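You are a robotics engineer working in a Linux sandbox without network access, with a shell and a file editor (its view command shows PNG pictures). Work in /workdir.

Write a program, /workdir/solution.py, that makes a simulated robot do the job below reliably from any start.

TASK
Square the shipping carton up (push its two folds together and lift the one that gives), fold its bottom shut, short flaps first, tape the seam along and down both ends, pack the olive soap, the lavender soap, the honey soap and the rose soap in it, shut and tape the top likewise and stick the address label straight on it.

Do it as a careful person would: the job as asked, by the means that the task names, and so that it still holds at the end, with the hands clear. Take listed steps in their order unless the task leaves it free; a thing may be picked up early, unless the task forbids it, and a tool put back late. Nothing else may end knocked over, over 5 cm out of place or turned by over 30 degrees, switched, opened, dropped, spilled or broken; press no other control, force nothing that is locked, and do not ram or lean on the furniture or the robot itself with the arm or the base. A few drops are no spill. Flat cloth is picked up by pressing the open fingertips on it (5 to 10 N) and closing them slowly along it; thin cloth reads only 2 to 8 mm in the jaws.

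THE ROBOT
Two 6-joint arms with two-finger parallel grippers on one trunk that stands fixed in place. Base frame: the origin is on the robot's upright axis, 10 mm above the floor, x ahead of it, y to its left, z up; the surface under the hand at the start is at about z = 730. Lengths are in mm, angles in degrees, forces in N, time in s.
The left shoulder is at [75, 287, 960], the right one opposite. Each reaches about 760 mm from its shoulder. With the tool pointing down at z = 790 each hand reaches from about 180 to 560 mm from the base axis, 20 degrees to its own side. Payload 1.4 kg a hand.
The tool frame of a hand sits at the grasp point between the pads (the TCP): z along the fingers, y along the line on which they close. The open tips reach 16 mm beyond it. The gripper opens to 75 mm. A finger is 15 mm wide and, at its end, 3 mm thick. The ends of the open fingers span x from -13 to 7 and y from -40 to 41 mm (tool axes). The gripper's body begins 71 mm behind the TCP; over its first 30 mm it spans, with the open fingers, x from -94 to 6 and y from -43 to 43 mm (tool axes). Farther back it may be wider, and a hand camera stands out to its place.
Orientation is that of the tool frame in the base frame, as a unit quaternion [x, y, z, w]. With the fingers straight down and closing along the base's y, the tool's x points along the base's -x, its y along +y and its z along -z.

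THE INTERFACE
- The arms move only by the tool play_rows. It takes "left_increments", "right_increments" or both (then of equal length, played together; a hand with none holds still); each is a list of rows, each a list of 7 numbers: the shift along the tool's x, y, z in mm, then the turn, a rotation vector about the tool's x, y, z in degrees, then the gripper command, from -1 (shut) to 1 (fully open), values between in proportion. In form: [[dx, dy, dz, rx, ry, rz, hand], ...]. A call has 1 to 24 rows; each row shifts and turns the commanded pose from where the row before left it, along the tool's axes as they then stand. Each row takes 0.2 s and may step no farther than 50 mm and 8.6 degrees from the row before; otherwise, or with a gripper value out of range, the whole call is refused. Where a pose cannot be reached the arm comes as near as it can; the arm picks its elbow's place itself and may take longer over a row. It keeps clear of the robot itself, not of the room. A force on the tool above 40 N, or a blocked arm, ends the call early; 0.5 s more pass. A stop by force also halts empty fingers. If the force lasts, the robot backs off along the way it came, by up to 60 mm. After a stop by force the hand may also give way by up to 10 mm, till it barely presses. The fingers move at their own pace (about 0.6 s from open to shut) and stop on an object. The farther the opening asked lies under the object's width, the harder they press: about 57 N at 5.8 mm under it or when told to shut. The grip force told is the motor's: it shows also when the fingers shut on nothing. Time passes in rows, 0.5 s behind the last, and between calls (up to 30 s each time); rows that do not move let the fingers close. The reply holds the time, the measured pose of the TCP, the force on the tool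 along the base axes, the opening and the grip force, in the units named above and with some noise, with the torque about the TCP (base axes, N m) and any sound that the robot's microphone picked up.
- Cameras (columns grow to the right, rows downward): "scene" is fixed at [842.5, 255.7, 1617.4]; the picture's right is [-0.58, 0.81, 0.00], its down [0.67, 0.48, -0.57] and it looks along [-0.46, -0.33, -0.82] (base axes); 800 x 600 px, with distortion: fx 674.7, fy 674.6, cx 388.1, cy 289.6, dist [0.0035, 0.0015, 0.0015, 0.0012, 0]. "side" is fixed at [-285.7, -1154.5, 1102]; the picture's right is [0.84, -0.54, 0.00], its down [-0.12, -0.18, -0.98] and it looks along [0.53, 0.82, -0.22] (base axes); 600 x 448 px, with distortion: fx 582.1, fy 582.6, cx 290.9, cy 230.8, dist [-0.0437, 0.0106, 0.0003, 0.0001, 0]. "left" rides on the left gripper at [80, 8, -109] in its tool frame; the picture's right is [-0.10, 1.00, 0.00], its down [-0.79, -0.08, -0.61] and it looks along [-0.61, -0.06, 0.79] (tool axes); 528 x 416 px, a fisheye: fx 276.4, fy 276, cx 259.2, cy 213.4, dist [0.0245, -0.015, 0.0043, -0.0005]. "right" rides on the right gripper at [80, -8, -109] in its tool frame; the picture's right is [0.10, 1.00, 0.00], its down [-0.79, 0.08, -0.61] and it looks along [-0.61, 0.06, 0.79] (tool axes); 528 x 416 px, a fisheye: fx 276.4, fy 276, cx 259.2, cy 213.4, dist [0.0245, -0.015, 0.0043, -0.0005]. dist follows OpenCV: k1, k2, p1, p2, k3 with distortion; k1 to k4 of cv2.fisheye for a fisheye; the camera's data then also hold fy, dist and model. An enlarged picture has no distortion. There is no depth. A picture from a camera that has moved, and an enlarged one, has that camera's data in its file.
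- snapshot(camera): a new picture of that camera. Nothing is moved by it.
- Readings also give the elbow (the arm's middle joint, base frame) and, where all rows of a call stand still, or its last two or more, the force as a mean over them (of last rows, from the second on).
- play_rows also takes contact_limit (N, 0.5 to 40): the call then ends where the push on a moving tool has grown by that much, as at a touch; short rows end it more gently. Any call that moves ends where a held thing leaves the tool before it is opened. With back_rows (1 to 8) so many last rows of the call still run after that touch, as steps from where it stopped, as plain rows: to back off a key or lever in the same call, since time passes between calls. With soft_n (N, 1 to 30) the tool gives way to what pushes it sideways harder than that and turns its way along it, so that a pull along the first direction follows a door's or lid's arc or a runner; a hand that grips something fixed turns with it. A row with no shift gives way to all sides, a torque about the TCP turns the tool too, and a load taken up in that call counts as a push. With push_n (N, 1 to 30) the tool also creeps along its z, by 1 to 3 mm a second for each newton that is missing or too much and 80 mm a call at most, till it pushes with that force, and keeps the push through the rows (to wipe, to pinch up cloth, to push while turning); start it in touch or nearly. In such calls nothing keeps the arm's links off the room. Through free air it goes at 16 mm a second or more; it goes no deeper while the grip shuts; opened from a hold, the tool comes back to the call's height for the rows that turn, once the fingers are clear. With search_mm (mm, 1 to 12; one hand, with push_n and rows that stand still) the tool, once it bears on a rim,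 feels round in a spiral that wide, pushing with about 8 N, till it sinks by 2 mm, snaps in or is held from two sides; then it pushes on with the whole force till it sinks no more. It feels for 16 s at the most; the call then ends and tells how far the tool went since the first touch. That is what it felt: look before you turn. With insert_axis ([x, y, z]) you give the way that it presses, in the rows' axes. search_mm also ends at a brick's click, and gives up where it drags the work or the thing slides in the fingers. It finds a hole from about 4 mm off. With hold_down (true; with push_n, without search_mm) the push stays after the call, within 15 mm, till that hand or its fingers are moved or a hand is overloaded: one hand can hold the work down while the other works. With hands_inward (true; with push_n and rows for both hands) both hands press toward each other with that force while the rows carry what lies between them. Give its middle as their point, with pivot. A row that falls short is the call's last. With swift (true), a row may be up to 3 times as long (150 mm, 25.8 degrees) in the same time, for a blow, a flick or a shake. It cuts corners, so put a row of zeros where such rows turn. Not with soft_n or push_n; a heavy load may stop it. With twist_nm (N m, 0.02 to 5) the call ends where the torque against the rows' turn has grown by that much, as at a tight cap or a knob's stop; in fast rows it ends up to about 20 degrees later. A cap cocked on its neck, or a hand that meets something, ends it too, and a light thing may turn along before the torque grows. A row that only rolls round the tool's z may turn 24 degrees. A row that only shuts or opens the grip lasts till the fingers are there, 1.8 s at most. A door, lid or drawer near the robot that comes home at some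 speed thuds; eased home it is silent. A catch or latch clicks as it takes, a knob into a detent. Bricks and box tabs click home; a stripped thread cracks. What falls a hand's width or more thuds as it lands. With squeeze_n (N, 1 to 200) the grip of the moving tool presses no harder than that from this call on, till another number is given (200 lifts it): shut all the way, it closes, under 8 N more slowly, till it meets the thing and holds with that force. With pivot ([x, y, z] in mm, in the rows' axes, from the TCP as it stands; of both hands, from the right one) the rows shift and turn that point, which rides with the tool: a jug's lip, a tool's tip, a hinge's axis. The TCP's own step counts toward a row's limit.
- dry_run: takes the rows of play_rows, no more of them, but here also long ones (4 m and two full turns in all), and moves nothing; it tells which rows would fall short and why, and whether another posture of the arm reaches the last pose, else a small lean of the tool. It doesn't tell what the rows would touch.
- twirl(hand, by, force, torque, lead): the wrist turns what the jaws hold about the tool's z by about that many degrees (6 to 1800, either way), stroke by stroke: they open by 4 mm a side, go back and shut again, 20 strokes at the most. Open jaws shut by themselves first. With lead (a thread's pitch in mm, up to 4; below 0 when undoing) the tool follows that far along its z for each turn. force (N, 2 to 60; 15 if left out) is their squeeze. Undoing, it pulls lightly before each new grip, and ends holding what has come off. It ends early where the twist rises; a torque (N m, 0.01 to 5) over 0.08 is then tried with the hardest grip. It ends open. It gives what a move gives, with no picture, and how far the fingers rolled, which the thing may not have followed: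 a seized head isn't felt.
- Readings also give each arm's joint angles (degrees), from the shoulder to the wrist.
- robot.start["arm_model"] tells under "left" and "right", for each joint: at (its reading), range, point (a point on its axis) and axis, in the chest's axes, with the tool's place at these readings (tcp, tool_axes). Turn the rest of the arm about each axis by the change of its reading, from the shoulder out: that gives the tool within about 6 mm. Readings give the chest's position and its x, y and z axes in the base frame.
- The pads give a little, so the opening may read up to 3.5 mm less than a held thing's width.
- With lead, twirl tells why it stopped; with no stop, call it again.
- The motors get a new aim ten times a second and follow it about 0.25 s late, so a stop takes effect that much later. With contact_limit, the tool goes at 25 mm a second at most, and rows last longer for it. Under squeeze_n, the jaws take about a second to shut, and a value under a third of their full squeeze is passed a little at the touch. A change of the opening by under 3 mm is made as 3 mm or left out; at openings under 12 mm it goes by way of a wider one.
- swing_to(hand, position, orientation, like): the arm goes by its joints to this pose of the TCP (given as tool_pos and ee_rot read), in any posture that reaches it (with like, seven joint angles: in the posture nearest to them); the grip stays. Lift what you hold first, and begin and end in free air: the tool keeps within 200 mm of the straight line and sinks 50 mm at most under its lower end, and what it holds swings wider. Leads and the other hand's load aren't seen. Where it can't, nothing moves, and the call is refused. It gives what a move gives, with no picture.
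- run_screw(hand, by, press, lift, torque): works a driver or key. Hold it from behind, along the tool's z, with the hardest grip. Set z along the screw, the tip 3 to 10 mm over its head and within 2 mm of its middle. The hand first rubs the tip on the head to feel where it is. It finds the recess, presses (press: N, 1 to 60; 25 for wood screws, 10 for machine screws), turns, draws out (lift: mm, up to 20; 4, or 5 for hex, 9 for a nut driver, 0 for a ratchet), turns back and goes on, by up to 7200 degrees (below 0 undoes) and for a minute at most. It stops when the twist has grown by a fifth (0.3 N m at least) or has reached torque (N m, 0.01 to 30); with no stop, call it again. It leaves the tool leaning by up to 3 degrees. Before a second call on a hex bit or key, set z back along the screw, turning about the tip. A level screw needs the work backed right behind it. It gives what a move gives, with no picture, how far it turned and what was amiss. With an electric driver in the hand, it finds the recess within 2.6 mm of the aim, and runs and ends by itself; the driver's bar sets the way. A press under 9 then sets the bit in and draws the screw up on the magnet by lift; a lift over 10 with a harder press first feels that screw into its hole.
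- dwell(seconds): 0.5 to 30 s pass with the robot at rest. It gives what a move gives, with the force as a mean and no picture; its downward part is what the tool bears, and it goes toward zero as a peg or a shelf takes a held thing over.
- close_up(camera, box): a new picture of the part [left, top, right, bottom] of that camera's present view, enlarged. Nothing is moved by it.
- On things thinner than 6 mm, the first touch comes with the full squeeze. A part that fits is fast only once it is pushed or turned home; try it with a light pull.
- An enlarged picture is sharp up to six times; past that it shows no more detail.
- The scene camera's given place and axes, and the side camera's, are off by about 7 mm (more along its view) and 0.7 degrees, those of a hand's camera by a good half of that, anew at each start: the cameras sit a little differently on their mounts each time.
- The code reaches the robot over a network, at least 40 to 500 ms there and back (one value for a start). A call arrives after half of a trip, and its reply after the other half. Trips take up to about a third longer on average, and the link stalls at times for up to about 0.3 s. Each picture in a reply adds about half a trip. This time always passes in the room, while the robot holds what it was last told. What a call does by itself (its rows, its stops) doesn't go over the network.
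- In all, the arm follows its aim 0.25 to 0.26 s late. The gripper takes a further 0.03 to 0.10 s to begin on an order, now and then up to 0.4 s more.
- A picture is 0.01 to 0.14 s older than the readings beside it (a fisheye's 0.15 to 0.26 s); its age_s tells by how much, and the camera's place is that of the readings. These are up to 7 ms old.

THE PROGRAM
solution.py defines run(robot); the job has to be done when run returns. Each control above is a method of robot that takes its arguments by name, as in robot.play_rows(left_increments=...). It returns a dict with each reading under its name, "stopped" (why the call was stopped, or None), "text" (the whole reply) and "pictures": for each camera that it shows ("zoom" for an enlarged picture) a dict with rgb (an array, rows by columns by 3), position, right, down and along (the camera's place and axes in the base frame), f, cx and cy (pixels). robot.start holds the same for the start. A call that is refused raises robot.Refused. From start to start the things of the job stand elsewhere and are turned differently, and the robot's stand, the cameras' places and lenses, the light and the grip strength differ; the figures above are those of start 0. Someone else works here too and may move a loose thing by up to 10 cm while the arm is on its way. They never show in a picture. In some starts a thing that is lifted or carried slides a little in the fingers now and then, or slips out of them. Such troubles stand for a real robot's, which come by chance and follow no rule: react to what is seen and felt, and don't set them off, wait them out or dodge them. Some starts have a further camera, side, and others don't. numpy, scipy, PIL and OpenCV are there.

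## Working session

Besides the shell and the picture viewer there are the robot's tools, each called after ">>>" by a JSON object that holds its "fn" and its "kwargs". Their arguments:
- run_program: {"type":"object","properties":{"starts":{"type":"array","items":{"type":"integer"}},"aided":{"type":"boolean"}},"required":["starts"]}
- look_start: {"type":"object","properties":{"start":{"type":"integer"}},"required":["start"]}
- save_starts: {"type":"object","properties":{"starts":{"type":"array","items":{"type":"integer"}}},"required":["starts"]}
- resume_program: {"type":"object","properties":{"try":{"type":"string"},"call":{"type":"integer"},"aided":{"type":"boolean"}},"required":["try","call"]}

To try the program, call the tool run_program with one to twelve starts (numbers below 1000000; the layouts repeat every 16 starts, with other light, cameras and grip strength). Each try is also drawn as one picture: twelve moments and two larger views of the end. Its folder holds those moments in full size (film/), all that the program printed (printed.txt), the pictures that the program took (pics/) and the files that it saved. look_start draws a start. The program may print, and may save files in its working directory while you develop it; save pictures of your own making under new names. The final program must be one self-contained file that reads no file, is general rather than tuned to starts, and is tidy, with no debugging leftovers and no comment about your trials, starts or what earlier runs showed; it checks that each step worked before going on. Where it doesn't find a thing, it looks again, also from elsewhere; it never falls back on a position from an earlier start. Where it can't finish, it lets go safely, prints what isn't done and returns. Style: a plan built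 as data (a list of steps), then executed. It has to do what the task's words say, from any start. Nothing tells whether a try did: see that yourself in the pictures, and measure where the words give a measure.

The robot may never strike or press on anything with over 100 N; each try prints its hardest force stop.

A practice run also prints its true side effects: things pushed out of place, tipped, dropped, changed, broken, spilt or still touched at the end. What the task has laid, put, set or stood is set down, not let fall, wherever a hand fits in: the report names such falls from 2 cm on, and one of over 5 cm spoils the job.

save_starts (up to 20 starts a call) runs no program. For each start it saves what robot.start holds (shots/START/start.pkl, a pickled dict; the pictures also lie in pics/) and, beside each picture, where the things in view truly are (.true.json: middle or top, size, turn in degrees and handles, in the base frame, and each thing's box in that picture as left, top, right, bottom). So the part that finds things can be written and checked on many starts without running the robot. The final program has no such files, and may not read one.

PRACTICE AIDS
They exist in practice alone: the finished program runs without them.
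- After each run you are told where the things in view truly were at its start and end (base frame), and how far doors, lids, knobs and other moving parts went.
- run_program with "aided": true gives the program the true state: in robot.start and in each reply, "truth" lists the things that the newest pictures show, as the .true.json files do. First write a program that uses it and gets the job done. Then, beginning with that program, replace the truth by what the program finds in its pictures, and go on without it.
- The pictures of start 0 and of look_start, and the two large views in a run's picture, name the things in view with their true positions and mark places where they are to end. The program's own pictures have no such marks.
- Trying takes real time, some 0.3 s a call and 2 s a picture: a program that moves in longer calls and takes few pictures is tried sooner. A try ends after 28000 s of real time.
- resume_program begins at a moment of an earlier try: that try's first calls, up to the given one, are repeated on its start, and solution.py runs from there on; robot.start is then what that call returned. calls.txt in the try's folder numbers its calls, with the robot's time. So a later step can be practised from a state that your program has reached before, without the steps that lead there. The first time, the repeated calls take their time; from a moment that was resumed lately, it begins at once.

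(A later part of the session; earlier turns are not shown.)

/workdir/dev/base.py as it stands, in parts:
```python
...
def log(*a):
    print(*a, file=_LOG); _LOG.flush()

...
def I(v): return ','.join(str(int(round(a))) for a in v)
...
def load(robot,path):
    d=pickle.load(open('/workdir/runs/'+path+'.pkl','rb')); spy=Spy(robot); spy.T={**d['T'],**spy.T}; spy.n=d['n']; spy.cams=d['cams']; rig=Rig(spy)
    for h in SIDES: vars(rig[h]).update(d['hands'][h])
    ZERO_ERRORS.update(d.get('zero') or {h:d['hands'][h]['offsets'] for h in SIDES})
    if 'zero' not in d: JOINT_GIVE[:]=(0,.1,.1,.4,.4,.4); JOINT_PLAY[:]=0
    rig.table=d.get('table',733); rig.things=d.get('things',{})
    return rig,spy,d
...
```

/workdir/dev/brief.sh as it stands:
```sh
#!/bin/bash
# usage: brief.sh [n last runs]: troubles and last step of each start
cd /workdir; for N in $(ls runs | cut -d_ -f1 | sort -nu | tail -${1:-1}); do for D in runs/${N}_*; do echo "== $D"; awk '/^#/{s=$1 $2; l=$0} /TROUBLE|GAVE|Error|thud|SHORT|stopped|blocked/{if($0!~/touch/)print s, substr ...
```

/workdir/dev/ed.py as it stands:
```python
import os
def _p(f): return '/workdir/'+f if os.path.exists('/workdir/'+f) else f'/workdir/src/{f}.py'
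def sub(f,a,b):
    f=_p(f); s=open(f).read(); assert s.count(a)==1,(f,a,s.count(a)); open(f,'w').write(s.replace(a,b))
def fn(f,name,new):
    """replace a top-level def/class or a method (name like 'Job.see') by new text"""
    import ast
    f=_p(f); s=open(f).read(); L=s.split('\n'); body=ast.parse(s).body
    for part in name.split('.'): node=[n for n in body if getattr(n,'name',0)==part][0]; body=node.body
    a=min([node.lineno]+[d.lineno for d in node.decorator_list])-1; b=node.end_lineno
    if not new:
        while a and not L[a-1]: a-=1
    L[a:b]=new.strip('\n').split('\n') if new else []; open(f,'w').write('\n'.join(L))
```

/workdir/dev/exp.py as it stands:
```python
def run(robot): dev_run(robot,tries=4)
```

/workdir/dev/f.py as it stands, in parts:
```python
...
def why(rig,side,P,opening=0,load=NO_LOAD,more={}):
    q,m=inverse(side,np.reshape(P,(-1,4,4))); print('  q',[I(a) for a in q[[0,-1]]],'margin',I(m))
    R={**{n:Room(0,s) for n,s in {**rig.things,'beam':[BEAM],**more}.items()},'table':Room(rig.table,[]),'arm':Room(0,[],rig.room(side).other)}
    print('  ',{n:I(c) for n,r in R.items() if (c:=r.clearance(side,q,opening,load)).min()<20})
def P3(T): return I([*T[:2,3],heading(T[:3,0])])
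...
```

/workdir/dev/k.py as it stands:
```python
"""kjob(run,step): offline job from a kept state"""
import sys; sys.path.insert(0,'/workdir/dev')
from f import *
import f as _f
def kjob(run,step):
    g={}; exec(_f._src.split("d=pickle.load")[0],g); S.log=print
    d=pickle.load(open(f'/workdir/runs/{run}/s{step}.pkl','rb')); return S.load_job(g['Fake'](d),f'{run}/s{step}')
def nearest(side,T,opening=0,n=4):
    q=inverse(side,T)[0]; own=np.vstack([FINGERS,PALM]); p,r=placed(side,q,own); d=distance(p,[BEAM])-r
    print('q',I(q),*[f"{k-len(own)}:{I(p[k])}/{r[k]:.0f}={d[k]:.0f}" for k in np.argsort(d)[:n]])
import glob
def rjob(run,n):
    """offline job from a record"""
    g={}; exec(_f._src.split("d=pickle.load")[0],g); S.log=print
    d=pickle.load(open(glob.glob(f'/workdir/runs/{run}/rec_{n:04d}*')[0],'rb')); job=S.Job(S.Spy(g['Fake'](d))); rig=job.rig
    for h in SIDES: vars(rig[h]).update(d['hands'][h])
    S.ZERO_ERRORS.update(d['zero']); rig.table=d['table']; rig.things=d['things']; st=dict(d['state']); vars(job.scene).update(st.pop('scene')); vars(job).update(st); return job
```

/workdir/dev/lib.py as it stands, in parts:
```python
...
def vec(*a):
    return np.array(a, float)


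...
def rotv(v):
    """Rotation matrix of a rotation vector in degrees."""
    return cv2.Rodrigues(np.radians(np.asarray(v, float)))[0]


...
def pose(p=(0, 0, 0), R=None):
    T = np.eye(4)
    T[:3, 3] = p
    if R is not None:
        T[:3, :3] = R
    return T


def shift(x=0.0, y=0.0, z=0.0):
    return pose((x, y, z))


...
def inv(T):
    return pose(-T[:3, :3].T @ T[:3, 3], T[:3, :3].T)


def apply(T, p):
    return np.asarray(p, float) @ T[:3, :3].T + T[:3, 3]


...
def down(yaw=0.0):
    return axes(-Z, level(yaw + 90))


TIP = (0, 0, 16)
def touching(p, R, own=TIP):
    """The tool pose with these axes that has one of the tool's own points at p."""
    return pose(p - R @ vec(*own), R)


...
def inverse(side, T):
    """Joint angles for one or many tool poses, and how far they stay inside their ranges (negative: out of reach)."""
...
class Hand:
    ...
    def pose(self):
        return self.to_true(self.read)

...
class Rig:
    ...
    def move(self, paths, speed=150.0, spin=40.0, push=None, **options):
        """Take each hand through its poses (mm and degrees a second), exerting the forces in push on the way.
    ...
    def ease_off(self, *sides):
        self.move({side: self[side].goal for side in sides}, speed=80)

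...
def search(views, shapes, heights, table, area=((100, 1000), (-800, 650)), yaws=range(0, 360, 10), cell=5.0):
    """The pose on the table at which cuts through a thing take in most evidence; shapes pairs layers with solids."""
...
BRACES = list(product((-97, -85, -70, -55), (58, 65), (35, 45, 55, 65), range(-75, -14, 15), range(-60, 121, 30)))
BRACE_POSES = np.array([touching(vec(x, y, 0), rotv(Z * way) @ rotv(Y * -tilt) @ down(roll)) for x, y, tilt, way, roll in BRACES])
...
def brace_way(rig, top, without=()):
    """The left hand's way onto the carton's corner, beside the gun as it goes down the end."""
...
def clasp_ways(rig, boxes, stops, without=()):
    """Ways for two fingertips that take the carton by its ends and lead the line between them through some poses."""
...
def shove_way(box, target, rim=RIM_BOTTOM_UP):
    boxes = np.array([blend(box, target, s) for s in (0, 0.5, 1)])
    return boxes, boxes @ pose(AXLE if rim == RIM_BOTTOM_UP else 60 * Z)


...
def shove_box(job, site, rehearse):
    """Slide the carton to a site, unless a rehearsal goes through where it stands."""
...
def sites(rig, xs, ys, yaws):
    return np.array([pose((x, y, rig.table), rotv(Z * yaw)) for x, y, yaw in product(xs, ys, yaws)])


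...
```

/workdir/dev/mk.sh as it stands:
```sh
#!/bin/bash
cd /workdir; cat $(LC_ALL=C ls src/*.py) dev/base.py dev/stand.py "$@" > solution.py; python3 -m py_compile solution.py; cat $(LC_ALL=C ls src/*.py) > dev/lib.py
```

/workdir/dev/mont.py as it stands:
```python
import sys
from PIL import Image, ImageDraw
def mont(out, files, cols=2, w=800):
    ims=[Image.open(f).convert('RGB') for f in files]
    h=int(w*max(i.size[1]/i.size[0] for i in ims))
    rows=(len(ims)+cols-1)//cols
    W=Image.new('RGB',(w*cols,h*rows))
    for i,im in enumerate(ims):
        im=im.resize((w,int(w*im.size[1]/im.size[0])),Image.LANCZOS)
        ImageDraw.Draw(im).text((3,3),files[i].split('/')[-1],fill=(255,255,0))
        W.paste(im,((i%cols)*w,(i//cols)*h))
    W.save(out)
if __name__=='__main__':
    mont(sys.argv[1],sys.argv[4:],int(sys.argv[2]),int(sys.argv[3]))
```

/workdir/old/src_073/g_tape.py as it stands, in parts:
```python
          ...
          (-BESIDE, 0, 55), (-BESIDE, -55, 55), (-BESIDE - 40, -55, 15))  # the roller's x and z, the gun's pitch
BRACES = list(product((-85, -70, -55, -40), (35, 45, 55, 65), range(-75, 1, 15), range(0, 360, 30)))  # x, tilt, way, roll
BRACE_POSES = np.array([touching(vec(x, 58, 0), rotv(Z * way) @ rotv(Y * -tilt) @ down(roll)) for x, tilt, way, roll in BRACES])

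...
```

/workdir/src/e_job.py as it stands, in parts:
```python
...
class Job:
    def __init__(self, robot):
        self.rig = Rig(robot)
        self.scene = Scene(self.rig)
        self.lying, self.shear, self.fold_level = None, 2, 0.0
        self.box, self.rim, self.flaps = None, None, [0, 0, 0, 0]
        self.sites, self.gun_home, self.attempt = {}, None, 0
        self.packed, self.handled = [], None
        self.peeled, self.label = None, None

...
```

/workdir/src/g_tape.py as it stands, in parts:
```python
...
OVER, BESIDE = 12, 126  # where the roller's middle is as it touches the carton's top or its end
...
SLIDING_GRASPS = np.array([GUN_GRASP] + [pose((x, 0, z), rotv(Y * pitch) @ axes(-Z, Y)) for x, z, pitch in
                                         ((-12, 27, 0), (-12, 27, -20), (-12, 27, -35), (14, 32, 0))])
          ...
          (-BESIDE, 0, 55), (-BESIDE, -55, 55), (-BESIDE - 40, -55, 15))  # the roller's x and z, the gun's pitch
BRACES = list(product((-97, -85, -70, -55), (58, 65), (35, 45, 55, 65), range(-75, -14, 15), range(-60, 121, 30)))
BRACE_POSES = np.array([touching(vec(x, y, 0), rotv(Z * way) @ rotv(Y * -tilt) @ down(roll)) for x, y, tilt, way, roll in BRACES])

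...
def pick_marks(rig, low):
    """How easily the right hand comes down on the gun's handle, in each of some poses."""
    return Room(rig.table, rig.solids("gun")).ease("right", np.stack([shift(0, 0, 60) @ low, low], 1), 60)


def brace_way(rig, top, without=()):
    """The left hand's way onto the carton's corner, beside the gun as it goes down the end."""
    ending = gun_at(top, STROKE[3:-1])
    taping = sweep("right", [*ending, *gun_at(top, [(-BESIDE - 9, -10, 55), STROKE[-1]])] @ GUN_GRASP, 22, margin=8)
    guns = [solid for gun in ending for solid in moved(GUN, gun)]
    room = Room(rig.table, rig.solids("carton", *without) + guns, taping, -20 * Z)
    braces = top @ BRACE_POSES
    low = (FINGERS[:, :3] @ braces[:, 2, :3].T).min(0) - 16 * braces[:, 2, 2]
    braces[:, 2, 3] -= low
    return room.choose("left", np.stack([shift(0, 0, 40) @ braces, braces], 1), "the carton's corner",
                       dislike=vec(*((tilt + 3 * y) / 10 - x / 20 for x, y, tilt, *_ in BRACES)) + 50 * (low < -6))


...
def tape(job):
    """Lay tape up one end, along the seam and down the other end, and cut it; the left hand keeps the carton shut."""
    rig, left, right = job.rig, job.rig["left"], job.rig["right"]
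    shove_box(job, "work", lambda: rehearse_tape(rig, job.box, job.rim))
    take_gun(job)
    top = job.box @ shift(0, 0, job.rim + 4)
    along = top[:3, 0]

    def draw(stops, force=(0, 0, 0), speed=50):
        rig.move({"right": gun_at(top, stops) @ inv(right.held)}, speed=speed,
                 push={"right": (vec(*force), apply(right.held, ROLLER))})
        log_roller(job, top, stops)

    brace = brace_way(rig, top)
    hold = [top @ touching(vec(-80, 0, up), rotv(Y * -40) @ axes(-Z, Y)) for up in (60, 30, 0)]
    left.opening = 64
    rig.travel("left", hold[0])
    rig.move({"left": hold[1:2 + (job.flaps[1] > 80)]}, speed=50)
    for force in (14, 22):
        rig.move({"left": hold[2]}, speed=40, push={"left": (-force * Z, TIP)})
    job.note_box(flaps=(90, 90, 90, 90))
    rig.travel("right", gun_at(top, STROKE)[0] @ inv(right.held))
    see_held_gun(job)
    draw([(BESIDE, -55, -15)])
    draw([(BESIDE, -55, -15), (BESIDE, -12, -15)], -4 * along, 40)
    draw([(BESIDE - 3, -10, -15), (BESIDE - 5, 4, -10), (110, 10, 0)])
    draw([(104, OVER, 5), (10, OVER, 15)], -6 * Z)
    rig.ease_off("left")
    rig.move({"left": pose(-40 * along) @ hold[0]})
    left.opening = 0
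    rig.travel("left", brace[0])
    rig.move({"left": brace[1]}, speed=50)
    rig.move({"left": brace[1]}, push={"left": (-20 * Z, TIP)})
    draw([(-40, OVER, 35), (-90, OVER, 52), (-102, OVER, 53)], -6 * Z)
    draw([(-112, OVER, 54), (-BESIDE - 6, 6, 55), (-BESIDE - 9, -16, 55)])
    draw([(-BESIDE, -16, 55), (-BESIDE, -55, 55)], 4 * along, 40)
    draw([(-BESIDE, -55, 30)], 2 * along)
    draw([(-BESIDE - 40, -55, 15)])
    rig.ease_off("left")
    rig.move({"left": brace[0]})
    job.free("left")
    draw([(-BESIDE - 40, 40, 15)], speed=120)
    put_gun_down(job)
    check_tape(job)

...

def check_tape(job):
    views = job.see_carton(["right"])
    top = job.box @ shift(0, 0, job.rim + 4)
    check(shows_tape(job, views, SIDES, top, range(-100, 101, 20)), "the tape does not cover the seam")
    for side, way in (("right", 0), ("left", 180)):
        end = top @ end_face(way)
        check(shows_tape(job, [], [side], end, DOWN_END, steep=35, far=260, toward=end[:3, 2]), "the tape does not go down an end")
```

```bash
cd /workdir; cp -r src old/src_078; dev/brief.sh
```

```text
== runs/078_start101
#11[276] TROUBLE [355] the tape does not go down an end @tape>check_tape
#11[276]   [373] stopped in row 6 (right hand): the held thing left the tool
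#11[276] TROUBLE [373] stopped in row 6 (right hand): the held thing left the tool; the commanded pose is now the measured one @tape>take_gun>move>play
#11[276]   [399] stopped in row 6 (left hand): the force on the tool passed its limit at 42 N (the readings are from after the stop)
#11[276] TROUBLE [399] stopped in row 6 (left hand): the force on the tool passed its limit at 42 N (the readings are from after the  @tape>move>play
#11[276]   [433] stopped in row 5 (left hand): the force on the tool passed its limit at 42 N (the readings are from after the stop)
#11[276] TROUBLE [433] stopped in row 5 (left hand): the force on the tool passed its limit at 42 N (the readings are from after the  @tape>move>play
#11[276] GAVE UP
#11 [276] 524s tape the bottom
== runs/078_start102
  label slip 6,-12,0,38 39 0.72 0.0
  stuck -31,-32,1 0.94
  stuck -32,-32,1 0.91
#27 [694] end
== runs/078_start103
#18[438] TROUBLE [444] the rose has been moved @pack>fetch_soap>shift_soap>carry_soap>hover
  label slip 7,2,0,30 29 0.74 0.0
  stuck -31,35,-1 0.97
  stuck -30,35,-1 0.97
#27 [688] end
== runs/078_start104
#18[483]   [492] stopped in row 3 (left hand): the held thing left the tool
#18[483] TROUBLE [492] stopped in row 3 (left hand): the held thing left the tool; the commanded pose is now the measured one @pack>carry_soap>move>play
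  label slip -1,-4,0,10 9 0.73 0.0
  stuck 1,-38,0 0.91
  stuck 1,-37,0 0.92
#27 [734] end
== runs/078_start106
  label slip -2,0,0,28 29 0.68 0.0
  stuck -24,36,0 0.89
  stuck -25,36,0 0.94
#27 [712] end
== runs/078_start109
#13[331]   [334] right SHORT: row 13 (row 13: robot's body; short by 5.0 mm and 3.0 degrees)
#13[331]   [335] right SHORT: row 1 (row 1: robot's body; short by 10.0 mm and 7.0 degrees)
#13[331]   [336] right SHORT: row 1 (row 1: robot's body; short by 10.0 mm and 7.0 degrees)
#13[331]   [337] right SHORT: row 1 (row 1: robot's body; short by 10.0 mm and 7.0 degrees)
#13[331]   [338] right SHORT: row 1 (row 1: robot's body; short by 10.0 mm and 7.0 degrees)
#13[331]   [339] right SHORT: row 1 (row 1: robot's body; short by 10.0 mm and 7.0 degrees)
#13[331]   [340] right SHORT: row 1 (row 1: robot's body; short by 10.0 mm and 7.0 degrees)
#13[331] TROUBLE [340] an arm cannot follow its way @right_box>lift_flap>approach>travel>swing
#13[331]   [343] right SHORT: row 1 (row 1: robot's body; short by 4.0 mm and 2.0 degrees)
#13[331]   [344] right SHORT: row 1 (row 1: robot's body; short by 12.0 mm and 6.0 degrees)
#13[331]   [345] right SHORT: row 1 (row 1: robot's body; short by 7.0 mm and 7.0 degrees)
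#13[331]   [346] right SHORT: row 1 (row 1: robot's body; short by 7.0 mm and 7.0 degrees)
#13[331]   [347] right SHORT: row 1 (row 1: robot's body; short by 7.0 mm and 7.0 degrees)
#13[331]   [348] right SHORT: row 1 (row 1: robot's body; short by 7.0 mm and 7.0 degrees)
#13[331]   [349] right SHORT: row 1 (row 1: robot's body; short by 6.0 mm and 7.0 degrees)
#13[331]   [350] right SHORT: row 1 (row 1: robot's body; short by 7.0 mm and 7.0 degrees)
#13[331]   [356] right SHORT: row 1 (row 1: robot's body; short by 25.0 mm and 5.0 degrees)
#13[331]   [357] right SHORT: row 1 (row 1: robot's body; short by 22.0 mm and 7.0 degrees)
#13[331]   [358] right SHORT: row 1 (row 1: robot's body; short by 22.0 mm and 7.0 degrees)
#13[331]   [359] right SHORT: row 1 (row 1: robot's body; short by 22.0 mm and 7.0 degrees)
#13[331]   [360] right SHORT: row 1 (row 1: robot's body; short by 22.0 mm and 7.0 degrees)
#13[331]   [361] right SHORT: row 1 (row 1: robot's body; short by 22.0 mm and 7.0 degrees)
#13[331]   [362] right SHORT: row 1 (row 1: robot's body; short by 22.0 mm and 7.0 degrees)
#13[331] TROUBLE [362] an arm cannot follow its way @right_box>lift_flap>approach>travel>swing
#13[331]   [365] right SHORT: row 1 (row 1: robot's body; short by 5.0 mm and 3.0 degrees)
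#13[331]   [366] right SHORT: row 1 (row 1: robot's body; short by 11.0 mm and 6.0 degrees)
#13[331]   [367] right SHORT: row 1 (row 1: robot's body; short by 7.0 mm and 7.0 degrees)
#13[331]   [368] right SHORT: row 1 (row 1: robot's body; short by 7.0 mm and 7.0 degrees)
#13[331]   [369] right SHORT: row 1 (row 1: robot's body; short by 7.0 mm and 7.0 degrees)
#13[331]   [370] right SHORT: row 1 (row 1: robot's body; short by 7.0 mm and 7.0 degrees)
#13[331]   [371] right SHORT: row 1 (row 1: robot's body; short by 7.0 mm and 7.0 degrees)
#13[331]   [372] right SHORT: row 1 (row 1: robot's body; short by 7.0 mm and 7.0 degrees)
#13[331]   [378] right SHORT: row 1 (row 1: robot's body; short by 24.0 mm and 5.0 degrees)
#13[331]   [379] right SHORT: row 1 (row 1: robot's body; short by 22.0 mm and 7.0 degrees)
#13[331]   [380] right SHORT: row 1 (row 1: robot's body; short by 22.0 mm and 7.0 degrees)
#13[331]   [381] right SHORT: row 1 (row 1: robot's body; short by 22.0 mm and 7.0 degrees)
#13[331]   [382] right SHORT: row 1 (row 1: robot's body; short by 21.0 mm and 7.0 degrees)
#13[331]   [383] right SHORT: row 1 (row 1: robot's body; short by 23.0 mm and 7.0 degrees)
#13[331]   [384] right SHORT: row 1 (row 1: robot's body; short by 23.0 mm and 7.0 degrees)
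#13[331] TROUBLE [384] an arm cannot follow its way @right_box>lift_flap>approach>travel>swing
#13[331]   [387] right SHORT: row 1 (row 1: robot's body; short by 3.0 mm and 3.0 degrees)
#13[331]   [388] right SHORT: row 1 (row 1: robot's body; short by 10.0 mm and 5.0 degrees)
#13[331]   [389] right SHORT: row 1 (row 1: robot's body; short by 6.0 mm and 7.0 degrees)
#13[331]   [390] right SHORT: row 1 (row 1: robot's body; short by 6.0 mm and 7.0 degrees)
#13[331]   [391] right SHORT: row 1 (row 1: robot's body; short by 6.0 mm and 6.0 degrees)
#13[331]   [392] right SHORT: row 1 (row 1: robot's body; short by 7.0 mm and 7.0 degrees)
#13[331]   [400] right SHORT: row 12 (row 12: robot's body; short by 10.0 mm and 7.0 degrees)
#13[331]   [401] right SHORT: row 1 (row 1: robot's body; short by 7.0 mm and 7.0 degrees)
#13[331]   [402] right SHORT: row 1 (row 1: robot's body; short by 8.0 mm and 7.0 degrees)
#13[331]   [403] right SHORT: row 1 (row 1: robot's body; short by 7.0 mm and 7.0 degrees)
#13[331]   [404] right SHORT: row 1 (row 1: robot's body; short by 7.0 mm and 7.0 degrees)
#13[331]   [405] right SHORT: row 1 (row 1: robot's body; short by 7.0 mm and 7.0 degrees)
#13[331]   [406] right SHORT: row 1 (row 1: robot's body; short by 7.0 mm and 7.0 degrees)
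#13[331] TROUBLE [406] an arm cannot follow its way @right_box>lift_flap>approach>travel>swing
#13[331] GAVE UP
#13 [331] 598s stand the carton on its bottom
== runs/078_start110
#11[259] TROUBLE [275] no hand can turn the tape gun @tape>take_gun>slide_gun
#11[259] TROUBLE [286] no hand can turn the tape gun @tape>take_gun>slide_gun
#11[259] TROUBLE [296] no hand can turn the tape gun @tape>take_gun>slide_gun
#11[259] TROUBLE [306] no hand can turn the tape gun @tape>take_gun>slide_gun
#11[259] GAVE UP
#11 [259] 440s tape the bottom
== runs/078_start111
#16[389] TROUBLE [396] the lavender is no longer under the hand @pack>carry_soap>hover
  label slip 0,1,0,30 29 0.68 0.0
  stuck 2,-44,0 0.93
  stuck 1,-43,0 0.93
#27 [667] end
== runs/078_start96
  label slip -1,1,0,29 29 0.67 0.0
  stuck -26,-43,1 0.96
  stuck -27,-43,0 0.96
#27 [637] end
== runs/078_start97
  label slip -1,0,0,22 19 0.7 0.0
  stuck -27,-39,0 0.97
  stuck -27,-39,-1 0.97
#27 [675] end
== runs/078_start98
#12[319] TROUBLE [319] no clear way leads the right hand to the carton's end @roll_box>shove_box>clasp>clasp_ways
#12[319] TROUBLE [327] no clear way leads the right hand to the carton's end @roll_box>shove_box>clasp>clasp_ways
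#12[319] TROUBLE [334] no clear way leads the right hand to the carton's end @roll_box>shove_box>clasp>clasp_ways
#12[319] TROUBLE [341] no clear way leads the right hand to the carton's end @roll_box>shove_box>clasp>clasp_ways
#12[319] GAVE UP
#12 [319] 525s roll the carton onto its side
== runs/078_start99
#2[60]   [87] stopped in row 9 (left hand): the held thing left the tool
#2[60] TROUBLE [87] stopped in row 9 (left hand): the held thing left the tool; the commanded pose is now the measured one @make_room>shift_soap>carry_soap>leave_soap>travel>swing>move>play
#11[231] TROUBLE [310] the tape does not go down an end @tape>check_tape
#11[231]   [335] heard: thud / stopped in row 24 (left hand): the force on the tool passed its limit at 41 N (the readings are from after the stop)
#11[231] TROUBLE [335] stopped in row 24 (left hand): the force on the tool passed its limit at 41 N (the readings are from after the @tape>travel>swing>move>play
#11[231] TROUBLE [366] the gun is not to be seen @tape>take_gun>see
#11[231] TROUBLE [392] the gun is not to be seen @tape>take_gun>see
#11[231] GAVE UP
#11 [231] 400s tape the bottom
```

```bash
cd /workdir; cat dev/brief.sh; for s in 99 101; do awk '/^#11/,/TROUBLE/' runs/078_start$s/log.txt | cut -c1-130; done
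```

```text
#!/bin/bash
# usage: brief.sh [n last runs]: troubles and last step of each start
cd /workdir; for N in $(ls runs | cut -d_ -f1 | sort -nu | tail -${1:-1}); do for D in runs/${N}_*; do echo "== $D"; awk '/^#/{s=$1 $2; l=$0} /TROUBLE|GAVE|Error|thud|SHORT|stopped|blocked/{if($0!~/touch/)print s, substr($0,1,190)} /label slip|stuck/{print} END{print l}' $D/log.txt; done; done
#11 [231] 400s tape the bottom
  [235] gun r d 1,-1,0 q 95/1
  dock 0,0,30 3 23
  [238] gun r d 1,1,0 q 84/2
  [244] gun r d 1,-2,-1 q 87/2
  [248] gun r d -3,0,0 q 89/1
  [252] held 40,-15,5 q 64/0
  [259] held 42,29,6 q 67/0
  [261] heard: rip
   roller -7,-2,-2 at 126,-12,-15
   roller -1,5,1 at 110,10,0
  [264] heard: rip, rip, rip
   roller 9,0,-4 at 10,12,15
  [271] heard: rip, rip, rip
  [272] heard: rip
   roller 1,-2,-3 at -102,12,53
   roller -1,-1,0 at -135,-16,55
   roller 32,-24,18 at -126,-55,55
  [277] heard: snap
  [284] held 45,31,8 q 67/0
  [290] gun r d -1,2,0 q 87/1
  [294] carton r 459,-201,-53 d 32,-2,3 a 90,90,90,90 true 90,90,90,90 sh 88/87 q 74/2
  orange 75,80,76,72,70,66,60,45,21
  orange 75,80,76,72,70,66,60,45,21
  orange 0,-1,0
  orange 0,0,0
  orange 0,0,0
  orange 4,1,0
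TROUBLE [310] the tape does not go down an end @tape>check_tape
#11 [276] 524s tape the bottom
  [280] gun r d 0,-1,0 q 97/1
  dock 0,30,30 3 23
  [283] gun r d 3,2,0 q 84/1
  [289] gun r d 0,-3,-1 q 88/1
  [293] gun r d -3,-1,0 q 83/0
  [297] held 1,-14,5 q 58/0
  [304] held 0,18,8 q 60/0
  [306] heard: rip, rip
   roller -4,1,1 at 126,-12,-15
   roller 1,7,6 at 110,10,0
  [309] heard: rip, rip, rip
   roller 4,-5,-3 at 10,12,15
  [316] heard: rip, rip, rip
  [317] heard: rip
   roller -1,0,-1 at -102,12,53
   roller 0,2,4 at -135,-16,55
   roller 36,-21,26 at -126,-55,55
  [322] heard: snap
  [329] held 5,14,9 q 59/0
  [335] gun r d 5,-3,0 q 80/0
  [339] carton r 434,-258,-59 d 33,-3,3 a 90,90,90,90 true 90,90,90,90 sh 88/87 q 90/1
  orange 80,77,74,75,74,73,73,71,67
  orange 80,77,74,75,74,73,73,71,67
  orange -1,0,-2
  orange -1,0,-1
  orange 0,0,-1
  orange 0,0,0
TROUBLE [355] the tape does not go down an end @tape>check_tape
```

```bash
cd /workdir; sed -i 's/|SHORT|stopped|blocked/|blocked/; s/\/label slip|stuck\/{print}/\/stuck\/{k=$0} \/SHORT\/{n++}/; s/END{print l}/END{print l, k, n?n" short":""}/' dev/brief.sh; cat > dev/t28.py <<'E'
import sys; sys.path.insert(0,'/workdir/dev')
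from k import *
import re
for run in sys.argv[1:]:
    try: job=kjob(run,11)
    except FileNotFoundError: continue
    L=open(f'/workdir/runs/{run}/log.txt').read(); m=re.search(r'roller (\S+) at -126,-55,55.*?carton \w \S+ d (\S+)',L,re.S)
    if not m: continue
    rig=job.rig; top=job.box@shift(0,0,job.rim+4)
    try: b=inv(top)@brace_way(rig,top)[1]
    except Trouble: continue
    k=np.abs(BRACE_POSES-b).sum((1,2)).argmin()
    print(run[-3:],P3(job.box),BRACES[k],'n',I(100*b[2,:3]),'q',I(inverse('left',top@b)[0]),m.groups())
E
python3 dev/t28.py $(cd runs; ls -d 078_*); grep -h "at -126,-55,55" runs/073*/log.txt runs/068*/log.txt | awk '{printf "%s ",$2}'
```

```text
101 421,-228,-62 (-97, 58, 55, -30, 30) n -71,-41,-57 q -36,42,75,25,-43,10 ('36,-21,26', '33,-3,3')
102 437,-190,-55 (-85, 58, 55, -30, 30) n -71,-41,-57 q -34,36,84,19,-40,6 ('9,-11,3', '1,7,4')
103 428,-195,-57 (-85, 58, 55, -30, 30) n -71,-41,-57 q -34,36,83,20,-41,7 ('5,-2,5', '-1,-1,0')
106 434,-169,-57 (-97, 58, 55, -30, 30) n -71,-41,-57 q -31,32,87,23,-43,11 ('33,-24,23', '31,4,4')
109 431,-191,-57 (-85, 58, 55, -30, 30) n -71,-41,-57 q -34,36,82,21,-41,8 ('5,-4,6', '-3,0,0')
111 435,-208,-56 (-85, 58, 55, -30, 30) n -71,-41,-57 q -35,38,79,21,-40,5 ('2,-2,2', '-3,1,0')
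t96 429,-191,-57 (-85, 58, 55, -30, 30) n -71,-41,-57 q -34,36,82,22,-41,8 ('2,0,4', '-5,-2,-1')
t97 433,-188,-62 (-85, 65, 65, -30, 0) n -91,0,-42 q -31,35,90,9,-52,37 ('3,-1,7', '-2,1,0')
t98 476,-157,-56 (-97, 65, 65, -30, 0) n -91,0,-42 q -26,33,94,6,-52,36 ('32,-20,18', '31,18,9')
t99 443,-174,-56 (-97, 58, 55, -30, 30) n -71,-41,-57 q -31,33,85,23,-42,10 ('32,-24,18', '32,-2,3')
3,-2,5 4,-4,4 3,-5,6 5,-4,4 6,-6,6 5,-7,4 8,-9,5 4,0,7 7,-3,7 5,-4,7 4,-5,6 4,-6,6 7,-6,7 4,-7,4 6,-6,2 5,-6,4 6,-6,3 1,-4,2 3,-5,2 6,-3,4 2,0,6 4,-1,6 5,-4,6 8,-2,8 2,-1,5 4,-1,6 4,-3,8 6,-8,6 
```

```bash
cd /workdir; awk '/TROUBLE \[355/,0' runs/078_start101/log.txt | cut -c1-170 | head -32; sed -n '396,400p' runs/078_start101/calls.txt | cut -c1-200; grep -n -A8 "at -135,-16,55" runs/078_start106/log.txt | head -16 | cut -c1-120; ls runs/078_start101/*fail* runs/078_start99/*fail*
```

```text
TROUBLE [355] the tape does not go down an end @tape>check_tape
  [364] carton r 434,-259,-60 d 0,0,0 a 90,70,90,64 true 90,90,90,90 sh 88/87 q 88/3
  [367] gun r d -2,0,0 q 95/1
  [370] gun r d 0,0,0 q 84/0
  [373] stopped in row 6 (right hand): the held thing left the tool
TROUBLE [373] stopped in row 6 (right hand): the held thing left the tool; the commanded pose is now the measured one @tape>take_gun>move>play
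  [385] carton r 434,-259,-60 d 0,0,0 a 90,70,90,62 true 90,90,90,90 sh 88/87 q 88/2
  [388] gun r d -19,-10,2 q 92/1
  [391] gun r d 0,0,0 q 83/0
  [395] held -2,-8,5 q 59/0
  [399] stopped in row 6 (left hand): the force on the tool passed its limit at 42 N (the readings are from after the stop)
TROUBLE [399] stopped in row 6 (left hand): the force on the tool passed its limit at 42 N (the readings are from after the  @tape>move>play
  [408] held -1,-9,6 q 59/0
  [414] gun r d 1,-3,0 q 81/0
  [419] carton r 431,-248,-58 d -11,3,2 a 90,70,90,62 true 90,90,90,90 sh 88/87 q 88/3
  [422] gun r d -2,0,0 q 95/1
  [425] gun r d 0,0,0 q 84/0
  [429] held 0,-5,6 q 59/0
  [433] stopped in row 5 (left hand): the force on the tool passed its limit at 42 N (the readings are from after the stop)
TROUBLE [433] stopped in row 5 (left hand): the force on the tool passed its limit at 42 N (the readings are from after the  @tape>move>play
  [442] held 0,-2,7 q 59/0
  [448] gun r d 2,0,0 q 82/0
GAVE UP
396 748.6 s play_rows
397 750.0 s play_rows
398 753.1 s play_rows
399 755.5 s play_rows
400 755.8 s close_up
63:   roller -1,-1,5 at -135,-16,55
64-  [289] heard: rip
65-   roller 33,-24,23 at -126,-55,55
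66-  [292] heard: snap
67-  [299] held 34,-4,3 q 49/0
68-  [305] gun r d -2,0,0 q 75/1
69-  [309] carton r 455,-193,-53 d 31,4,4 a 90,90,90,90 true 90,90,90,90 sh 87/87 q 84/1
70-  orange 71,67,69,69,65,63,60,50,35
71-  orange 71,67,69,69,65,63,60,50,35
--
148:   roller -1,0,6 at -135,-16,55
149-  [636] heard: rip, rip
150-   roller 4,-6,8 at -126,-55,55
151-  [638] heard: snap, rip, snap
152-  [646] held 44,-14,1 q 47/0
153-  [652] gun r d -2,-1,1 q 74/1
runs/078_start101/016_scene_fail.png
runs/078_start101/017_scene_fail.png
runs/078_start101/018_scene_fail.png
runs/078_start101/019_scene_fail.png
runs/078_start99/001_scene_fail.png
runs/078_start99/013_scene_fail.png
runs/078_start99/014_scene_fail.png
runs/078_start99/015_scene_fail.png
runs/078_start99/016_scene_fail.png
```

```bash
cd /workdir; cat src/de_carton.py; awk '/TROUBLE \[310/,0' runs/078_start99/log.txt | cut -c1-170 | head -20; python3 dev/mont.py dev/m.png 3 450 runs/078_start99/01[345]_scene_fail.png
```

```text
# ---------------------------------------------------------------- the opened carton
# Lying, it keeps the flat carton's frame. Standing, its frame lies on the table under its middle, x along the seam. Flaps 0 to 3 stand at +x, +y, -x and -y.

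RIM_BOTTOM_UP, RIM_UPRIGHT = 167.0, 95.0  # heights of the long flaps' upper creases
RIM_SIDE = 158.0  # its height when it lies on a side with the bottom shut
CREASES = [turn(Z, 180 + 90 * k) @ (shift(-75, 0, 0) if k % 2 else shift(-110, 0, -4)) for k in range(4)]
FLAP_HALVES = (72, 107) * 2


def tube_solids(lying, shear):
    """The carton lying on a long wall, with its short walls at an angle to the table."""
    top = lying @ shift(150 * cs(shear), 0, 4 + 150 * sn(shear))
    return [block(place, (-111, -121, 0), (111, 121, 4)) for place in (lying, top)] + [
        block(lying @ shift(110 * s, 0, 4) @ turn(Y, -shear), (0, -117, 0), (150, 117, -4 * s)) for s in (-1, 1)]


def fit_tube(views, layers, lying, shear):
    """The lying carton's pose and shear, which may be other than expected, and the shares of its outline for and against them."""
    def shape(values):
        return [[corners(solid) for solid in tube_solids(slid(lying, values), max(2, values[3]))]]

    fits = [fit(views, [layers], shape, (0, 0, 0, shear), (16, 16, 8, 12), 110)]
    if fits[0][2] > 0.08:
        fits += [fit(views, [layers], shape, (0, 0, 0, other), (16, 16, 8, 12), 110) for other in (2, 45, 85) if abs(other - shear) > 20]
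    values, shown, amiss = min(fits, key=lambda found: found[2] - 0.2 * found[1])
    return slid(lying, values), max(2, values[3]), shown, amiss


def flap_frame(box, k, rim, shear=90):
    """The middle of a flap's crease, x inward and z up."""
    askew = shift(75 - 75 * sn(shear), 75 * cs(shear), 0) if k % 2 else turn(Z, shear - 90)
    return box @ shift(0, 0, rim) @ CREASES[k] @ askew


def flap_solids(box, rim, angles, shear=90):
    return [block(flap_frame(box, k, rim, shear) @ turn(Y, angle), (-4, -half, 0), (0, half, 75))
            for k, (angle, half) in enumerate(zip(angles, FLAP_HALVES))]


def wall_solids(box, rim, shear=90):
    return [block(flap_frame(box, k, rim, shear), (-4, -half - 7, 4 - rim), (0, half + 7, 0)) for k, half in enumerate(FLAP_HALVES)]


def carton_solids(box, rim, angles, shear=90):
    """The room that the carton takes up: its body, then its flaps."""
    if rim == RIM_SIDE:
        return [block(box, (-114, -85, 0), (114, 85, rim))]
    return [block(box, (-114, -79, 0), (114, 79, rim))] + flap_solids(box, rim, angles, shear)


def card_solids(box, rim, angles, shear):
    """The card that it is made of; standing on its top flaps, it lets the table show through."""
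    if rim != RIM_BOTTOM_UP:
        return carton_solids(box, rim, angles)
    return wall_solids(box, rim, shear) + flap_solids(box, rim, angles, shear)


def flap_angles(views, layers, box, rim, angles, shear, worked):
    """For the flaps that were worked on, the angles that go best with the outline and the edges in the pictures."""
    windows = [Window(view, layer, apply(box, (0, 0, rim)), 230) for view, layer in zip(views, layers)]
    expected, angles = angles, list(angles)
    for k in worked * 2:
        half, crease = FLAP_HALVES[k], flap_frame(box, k, rim, shear)
        solids = wall_solids(box, rim, shear) + flap_solids(box, rim, angles, shear)
        rest = [corners(solid) for solid in card_solids(box, rim, angles, shear)]
        del solids[k - 4], rest[k - 4]
        masks = [without_edges(view, solids) for view in views]

        def score(angle):
            flap = crease @ turn(Y, angle)
            outline = apply(flap, [(-2, -half, 0), (-2, -half, 75), (-2, half, 75), (-2, half, 0)])
            edges = np.stack([outline[:-1], outline[1:]], 1)
            total = -40 * math.sqrt(abs(angle - expected[k]) + 8)
            for view, w, mask in zip(views, windows, masks):
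                facing = step(abs(flap[:3, 0] @ unit(w.eye - flap[:3, 3])), 0.1, 0.4)
                total += w.weight * (w.cover([*rest, outline]) - 0.2).sum()
                total += 8 * facing * edge_support(view, mask, edges, solids)
            return total

        angles[k] = max(range(-50, 94, 2), key=score)
    return angles


def fit_box(views, layers, box, rim, angles, shear, worked):
    """The standing carton's pose, flaps and shear near the given ones, and the shares of its outline for and against them."""
    def state(values):
        bent = np.minimum(angles + free @ values[4:], np.maximum(angles, 0))  # An inward lean hardly shows in the outline.
        return slid(box, values), rim, bent, shear + loose * values[3]

    def shape(values):
        return [[corners(solid) for solid in card_solids(*state(values))]]

    loose = rim == RIM_BOTTOM_UP and angles[3] < 35
    for steps in (16, 4):
        angles = np.where(np.abs(angles) < 12, 0, angles)
        free = np.eye(4)[:, np.abs(angles) < 35]
        count = free.shape[1]
        values, shown, amiss = fit(views, [layers], shape, np.zeros(4 + count), steps * vec(1, 1, *[0.5] * (2 + count)), 100,
                                   vec(0, 0, 0, 5, *[60] * count))
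        box, _, angles, shear = state(values)
        angles = flap_angles(views, layers, box, rim, angles, shear, worked)
    return box, angles, shear, shown, amiss
TROUBLE [310] the tape does not go down an end @tape>check_tape
  [319] carton r 457,-199,-53 d -2,0,0 a 92,90,92,90 true 90,90,90,90 sh 88/87 q 75/2
  [322] gun r d -1,0,0 q 95/1
  [326] gun r d 0,0,0 q 85/1
  [330] held 32,-18,5 q 66/0
  [335] heard: thud / stopped in row 24 (left hand): the force on the tool passed its limit at 41 N (the readings are from after the stop)
TROUBLE [335] stopped in row 24 (left hand): the force on the tool passed its limit at 41 N (the readings are from after the @tape>travel>swing>move>play
  [347] carton r 445,-187,-55 d -17,-3,-2 a 92,90,92,90 true 90,90,90,90 sh 88/87 q 59/2
  [350] gun r d -130,-117,-72 q 20/26
  [353] gun r d -197,4,-17 q 8/5
  weak gun 0.26 0.16
TROUBLE [366] the gun is not to be seen @tape>take_gun>see
  [374] carton r 445,-188,-55 d 1,-1,0 a 92,90,92,90 true 90,90,90,90 sh 88/87 q 69/2
  [377] gun r d -134,-116,-73 q 19/26
  [380] gun r d -196,4,-17 q 7/6
  weak gun 0.27 0.16
TROUBLE [392] the gun is not to be seen @tape>take_gun>see
GAVE UP
```

View /workdir/dev/m.png

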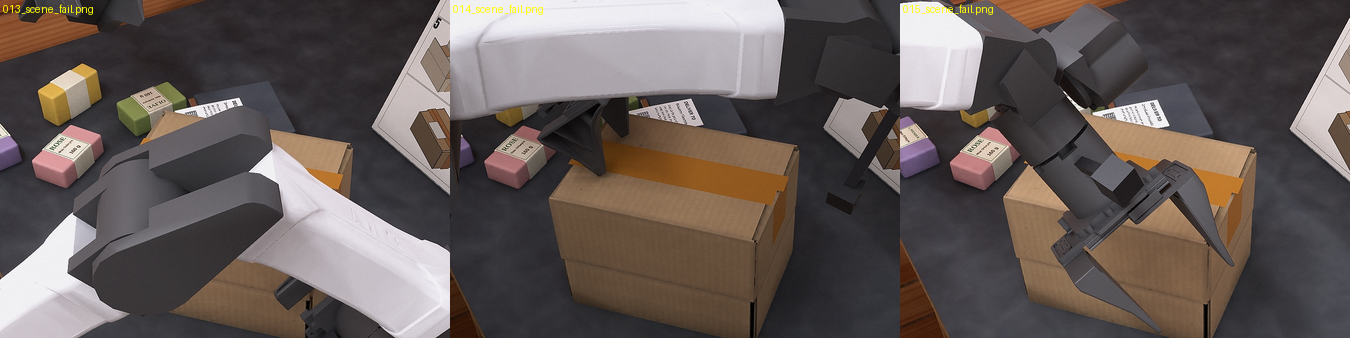

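```bash
cd /workdir; cat > dev/t29.py <<'E'
import sys; sys.path.insert(0,'/workdir/dev')
from u import *
for run in sys.argv[1:]:
    o=[]
    for f in sorted(glob.glob(f'/workdir/runs/{run}/rec_*held.pkl')):
        d=pickle.load(open(f,'rb')); F=d['hands']['left']['force']
        if np.linalg.norm(F)>12: o.append(I(d['state']['box'][:3,:3].T@F))
    if o: print(run[-3:],*o,end=' | ')
E
python3 dev/t29.py $(cd runs; ls -d 078_* 073_* 068_*); ls runs/078_start99/rec_03[3-9]*; sed -n '330,337p' runs/078_start99/calls.txt
```

```text
t64 -1,0,31 | t65 2,-1,27 3,0,27 | t67 -1,0,28 2,0,29 | t68 4,0,27 4,-2,26 4,-1,26 | t69 2,1,30 4,0,26 4,1,28 4,1,27 | t70 2,1,28 | t71 0,-1,28 2,0,29 | t72 -2,-1,29 3,0,29 | t73 3,0,28 4,1,26 5,1,27 | t74 2,0,31 0,1,28 | t76 0,0,28 3,1,27 | t77 -2,0,30 3,2,30 | t80 3,0,31 | t82 1,-1,28 0,1,31 | t84 -2,-1,31 4,0,29 | t85 -1,0,30 1,-1,28 | t86 2,0,28 | t89 2,0,32 | t92 1,-1,27 -1,0,31 | 101 0,0,29 | 102 0,0,26 1,2,31 | 103 3,0,31 0,0,36 | 104 -1,0,31 -3,-2,33 | 106 1,2,31 3,0,27 | 109 2,0,31 | 111 -2,0,32 1,1,29 | t96 3,0,29 -2,0,31 | t97 3,-2,28 1,0,26 | t98 -1,-1,30 | t99 1,0,27 | runs/078_start99/rec_0330_held.pkl
runs/078_start99/rec_0347_carton.pkl
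runs/078_start99/rec_0350_gun.pkl
runs/078_start99/rec_0353_gun.pkl
runs/078_start99/rec_0374_carton.pkl
runs/078_start99/rec_0377_gun.pkl
runs/078_start99/rec_0380_gun.pkl
330 575.4 s snapshot
331 579.3 s play_rows
332 581.1 s play_rows
333 583.8 s play_rows
334 585.4 s play_rows
335 591.3 s play_rows
336 591.4 s close_up
337 592.4 s play_rows
```

```bash
cd /workdir; python3 - <<'E'
import sys; sys.path.insert(0,'dev')
from ed import *
sub('src/g_tape.py','''BRACES = list(product((-97, -85, -70, -55), (58, 65), (35, 45, 55, 65), range(-75, -14, 15), range(-60, 121, 30)))
BRACE_POSES = np.array([touching(vec(x, y, 0), rotv(Z * way) @ rotv(Y * -tilt) @ down(roll)) for x, y, tilt, way, roll in BRACES])''','''BRACES = list(product((-85, -70, -55, -40), (35, 45, 55, 65), range(-75, 1, 15), range(0, 360, 30)))  # x, tilt, way, roll
BRACE_POSES = np.array([touching(vec(x, 58, 0), rotv(Z * way) @ rotv(Y * -tilt) @ down(roll)) for x, tilt, way, roll in BRACES])''')
sub('src/g_tape.py','''dislike=vec(*((tilt + 3 * y) / 10 - x / 20 for x, y, tilt, *_ in BRACES))''','''dislike=vec(*(tilt / 10 - x / 10 for x, tilt, *_ in BRACES))''')
sub('src/g_tape.py','''    shove_box(job, "work", lambda''','''    if job.taped == job.rim:
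        with suppress(Trouble):
            return check_tape(job)
    shove_box(job, "work", lambda''')
sub('src/g_tape.py','''hold[1:2 + (job.flaps[1] > 80)]}, speed=50)
    for force in (14, 22):
        rig.move({"left": hold[2]}, speed=40, push={"left": (-force * Z, TIP)})
''','''hold[1:2 + (job.taped == job.rim)]}, speed=50)
    force = 0
    for most in (14, 22, 22):
        force = min(most, force + 29 - left.force[2])
        rig.move({"left": hold[2]}, speed=40, push={"left": (-force * Z, TIP)})
    log('   hold', round(force), I(left.force))
''')
sub('src/g_tape.py','''    rig.ease_off("left")
    rig.move({"left": pose(-40''','''    job.taped = job.rim
    rig.ease_off("left")
    rig.move({"left": pose(-40''')
sub('src/g_tape.py','''    draw([(-40, OVER, 35)''','''    log('   brace', I(apply(inv(top) @ brace[1], TIP)), I(apply(inv(top) @ left.pose, TIP)), I(left.force @ top[:3, :3]))
    draw([(-40, OVER, 35)''')
sub('src/g_tape.py','''    draw([(-BESIDE, -55, 30)]''','''    log('   brace', I(apply(inv(top) @ left.pose, TIP)), I(left.force @ top[:3, :3]))
    draw([(-BESIDE, -55, 30)]''')
sub('src/g_tape.py','''def check_tape(job):
''','''def check_tape(job):
    job.flaps = [90] * 4
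''')
sub('src/e_job.py','self.box, self.rim, self.flaps = None, None, [0, 0, 0, 0]','self.box, self.rim, self.flaps, self.taped = None, None, [0, 0, 0, 0], None')
E
dev/mk.sh dev/exp.py; cat > dev/t30.py <<'E'
import sys; sys.path.insert(0,'/workdir/dev')
from k import *
job=kjob('078_start98',12); rig=job.rig; print(P3(job.box),P3(job.sites['work']),P3(job.sites['turn']),P3(job.scene['leaflet']),P3(job.scene['gun']))
try: clasp_ways(rig,*shove_way(job.box,job.sites['turn']))
except Trouble as e:
    c=[f for f,_ in traceback.walk_tb(e.__traceback__)][1].f_locals; print(c['keep'].sum(),c['marks'].max(initial=-99))
    if c['keep'].any(): why(rig,'right',c['ways'][c['keep']][c['marks'].argmax()])
job=kjob('078_start110',11); rig=job.rig; g=job.scene['gun']; print(P3(g),P3(job.box))
for gr in SLIDING_GRASPS: print(pick_marks(rig,g@gr[None])); why(rig,'right',[shift(0,0,60)@g@gr,g@gr],60)
E
python3 dev/t30.py; awk '/^#11/,/TROUBLE/' runs/078_start110/log.txt
```

```text
509,-171,-47 480,-160,-52 470,-165,-78 902,-175,7 521,-525,48
0 -99.0
672,-430,24 524,-172,-59
[-38.7]
  q ['-16,82,14,69,13,142', '-16,88,14,62,13,142'] margin -26,-26
   {'gun': '20,7'}
[-99.4]
  q ['-10,81,14,86,0,-35', '-10,86,14,80,0,-35'] margin -66,-63
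   {'gun': '37,8'}
[-49.1]
  q ['-13,79,14,71,12,-36', '-13,85,14,65,12,-36'] margin -33,-29
   {'gun': '14,-11'}
[-11.4]
  q ['-16,80,14,58,22,-35', '-16,86,14,52,22,-35'] margin -8,-4
   {'gun': '28,18'}
[-116.]
  q ['-9,80,14,86,0,-33', '-9,86,14,81,0,-33'] margin -77,-74
   {'gun': '42,18'}
#11 [259] 440s tape the bottom
[265] clasp |l 411,-89,864 e-17,13,-30 7d F-4,9,0 M16,8,-4 w0.0 |r 541,-296,856 e16,-16,-6 6d F4,-9,1 M-6,-5,-17 w0.0
  [272] carton r 523,-162,-54 d 3,1,1 a 88,56,88,50 true 88,50,88,53 sh 87/89 q 90/2
  [275] gun r d 0,0,-1 q 83/1
TROUBLE [275] no hand can turn the tape gun @tape>take_gun>slide_gun
```

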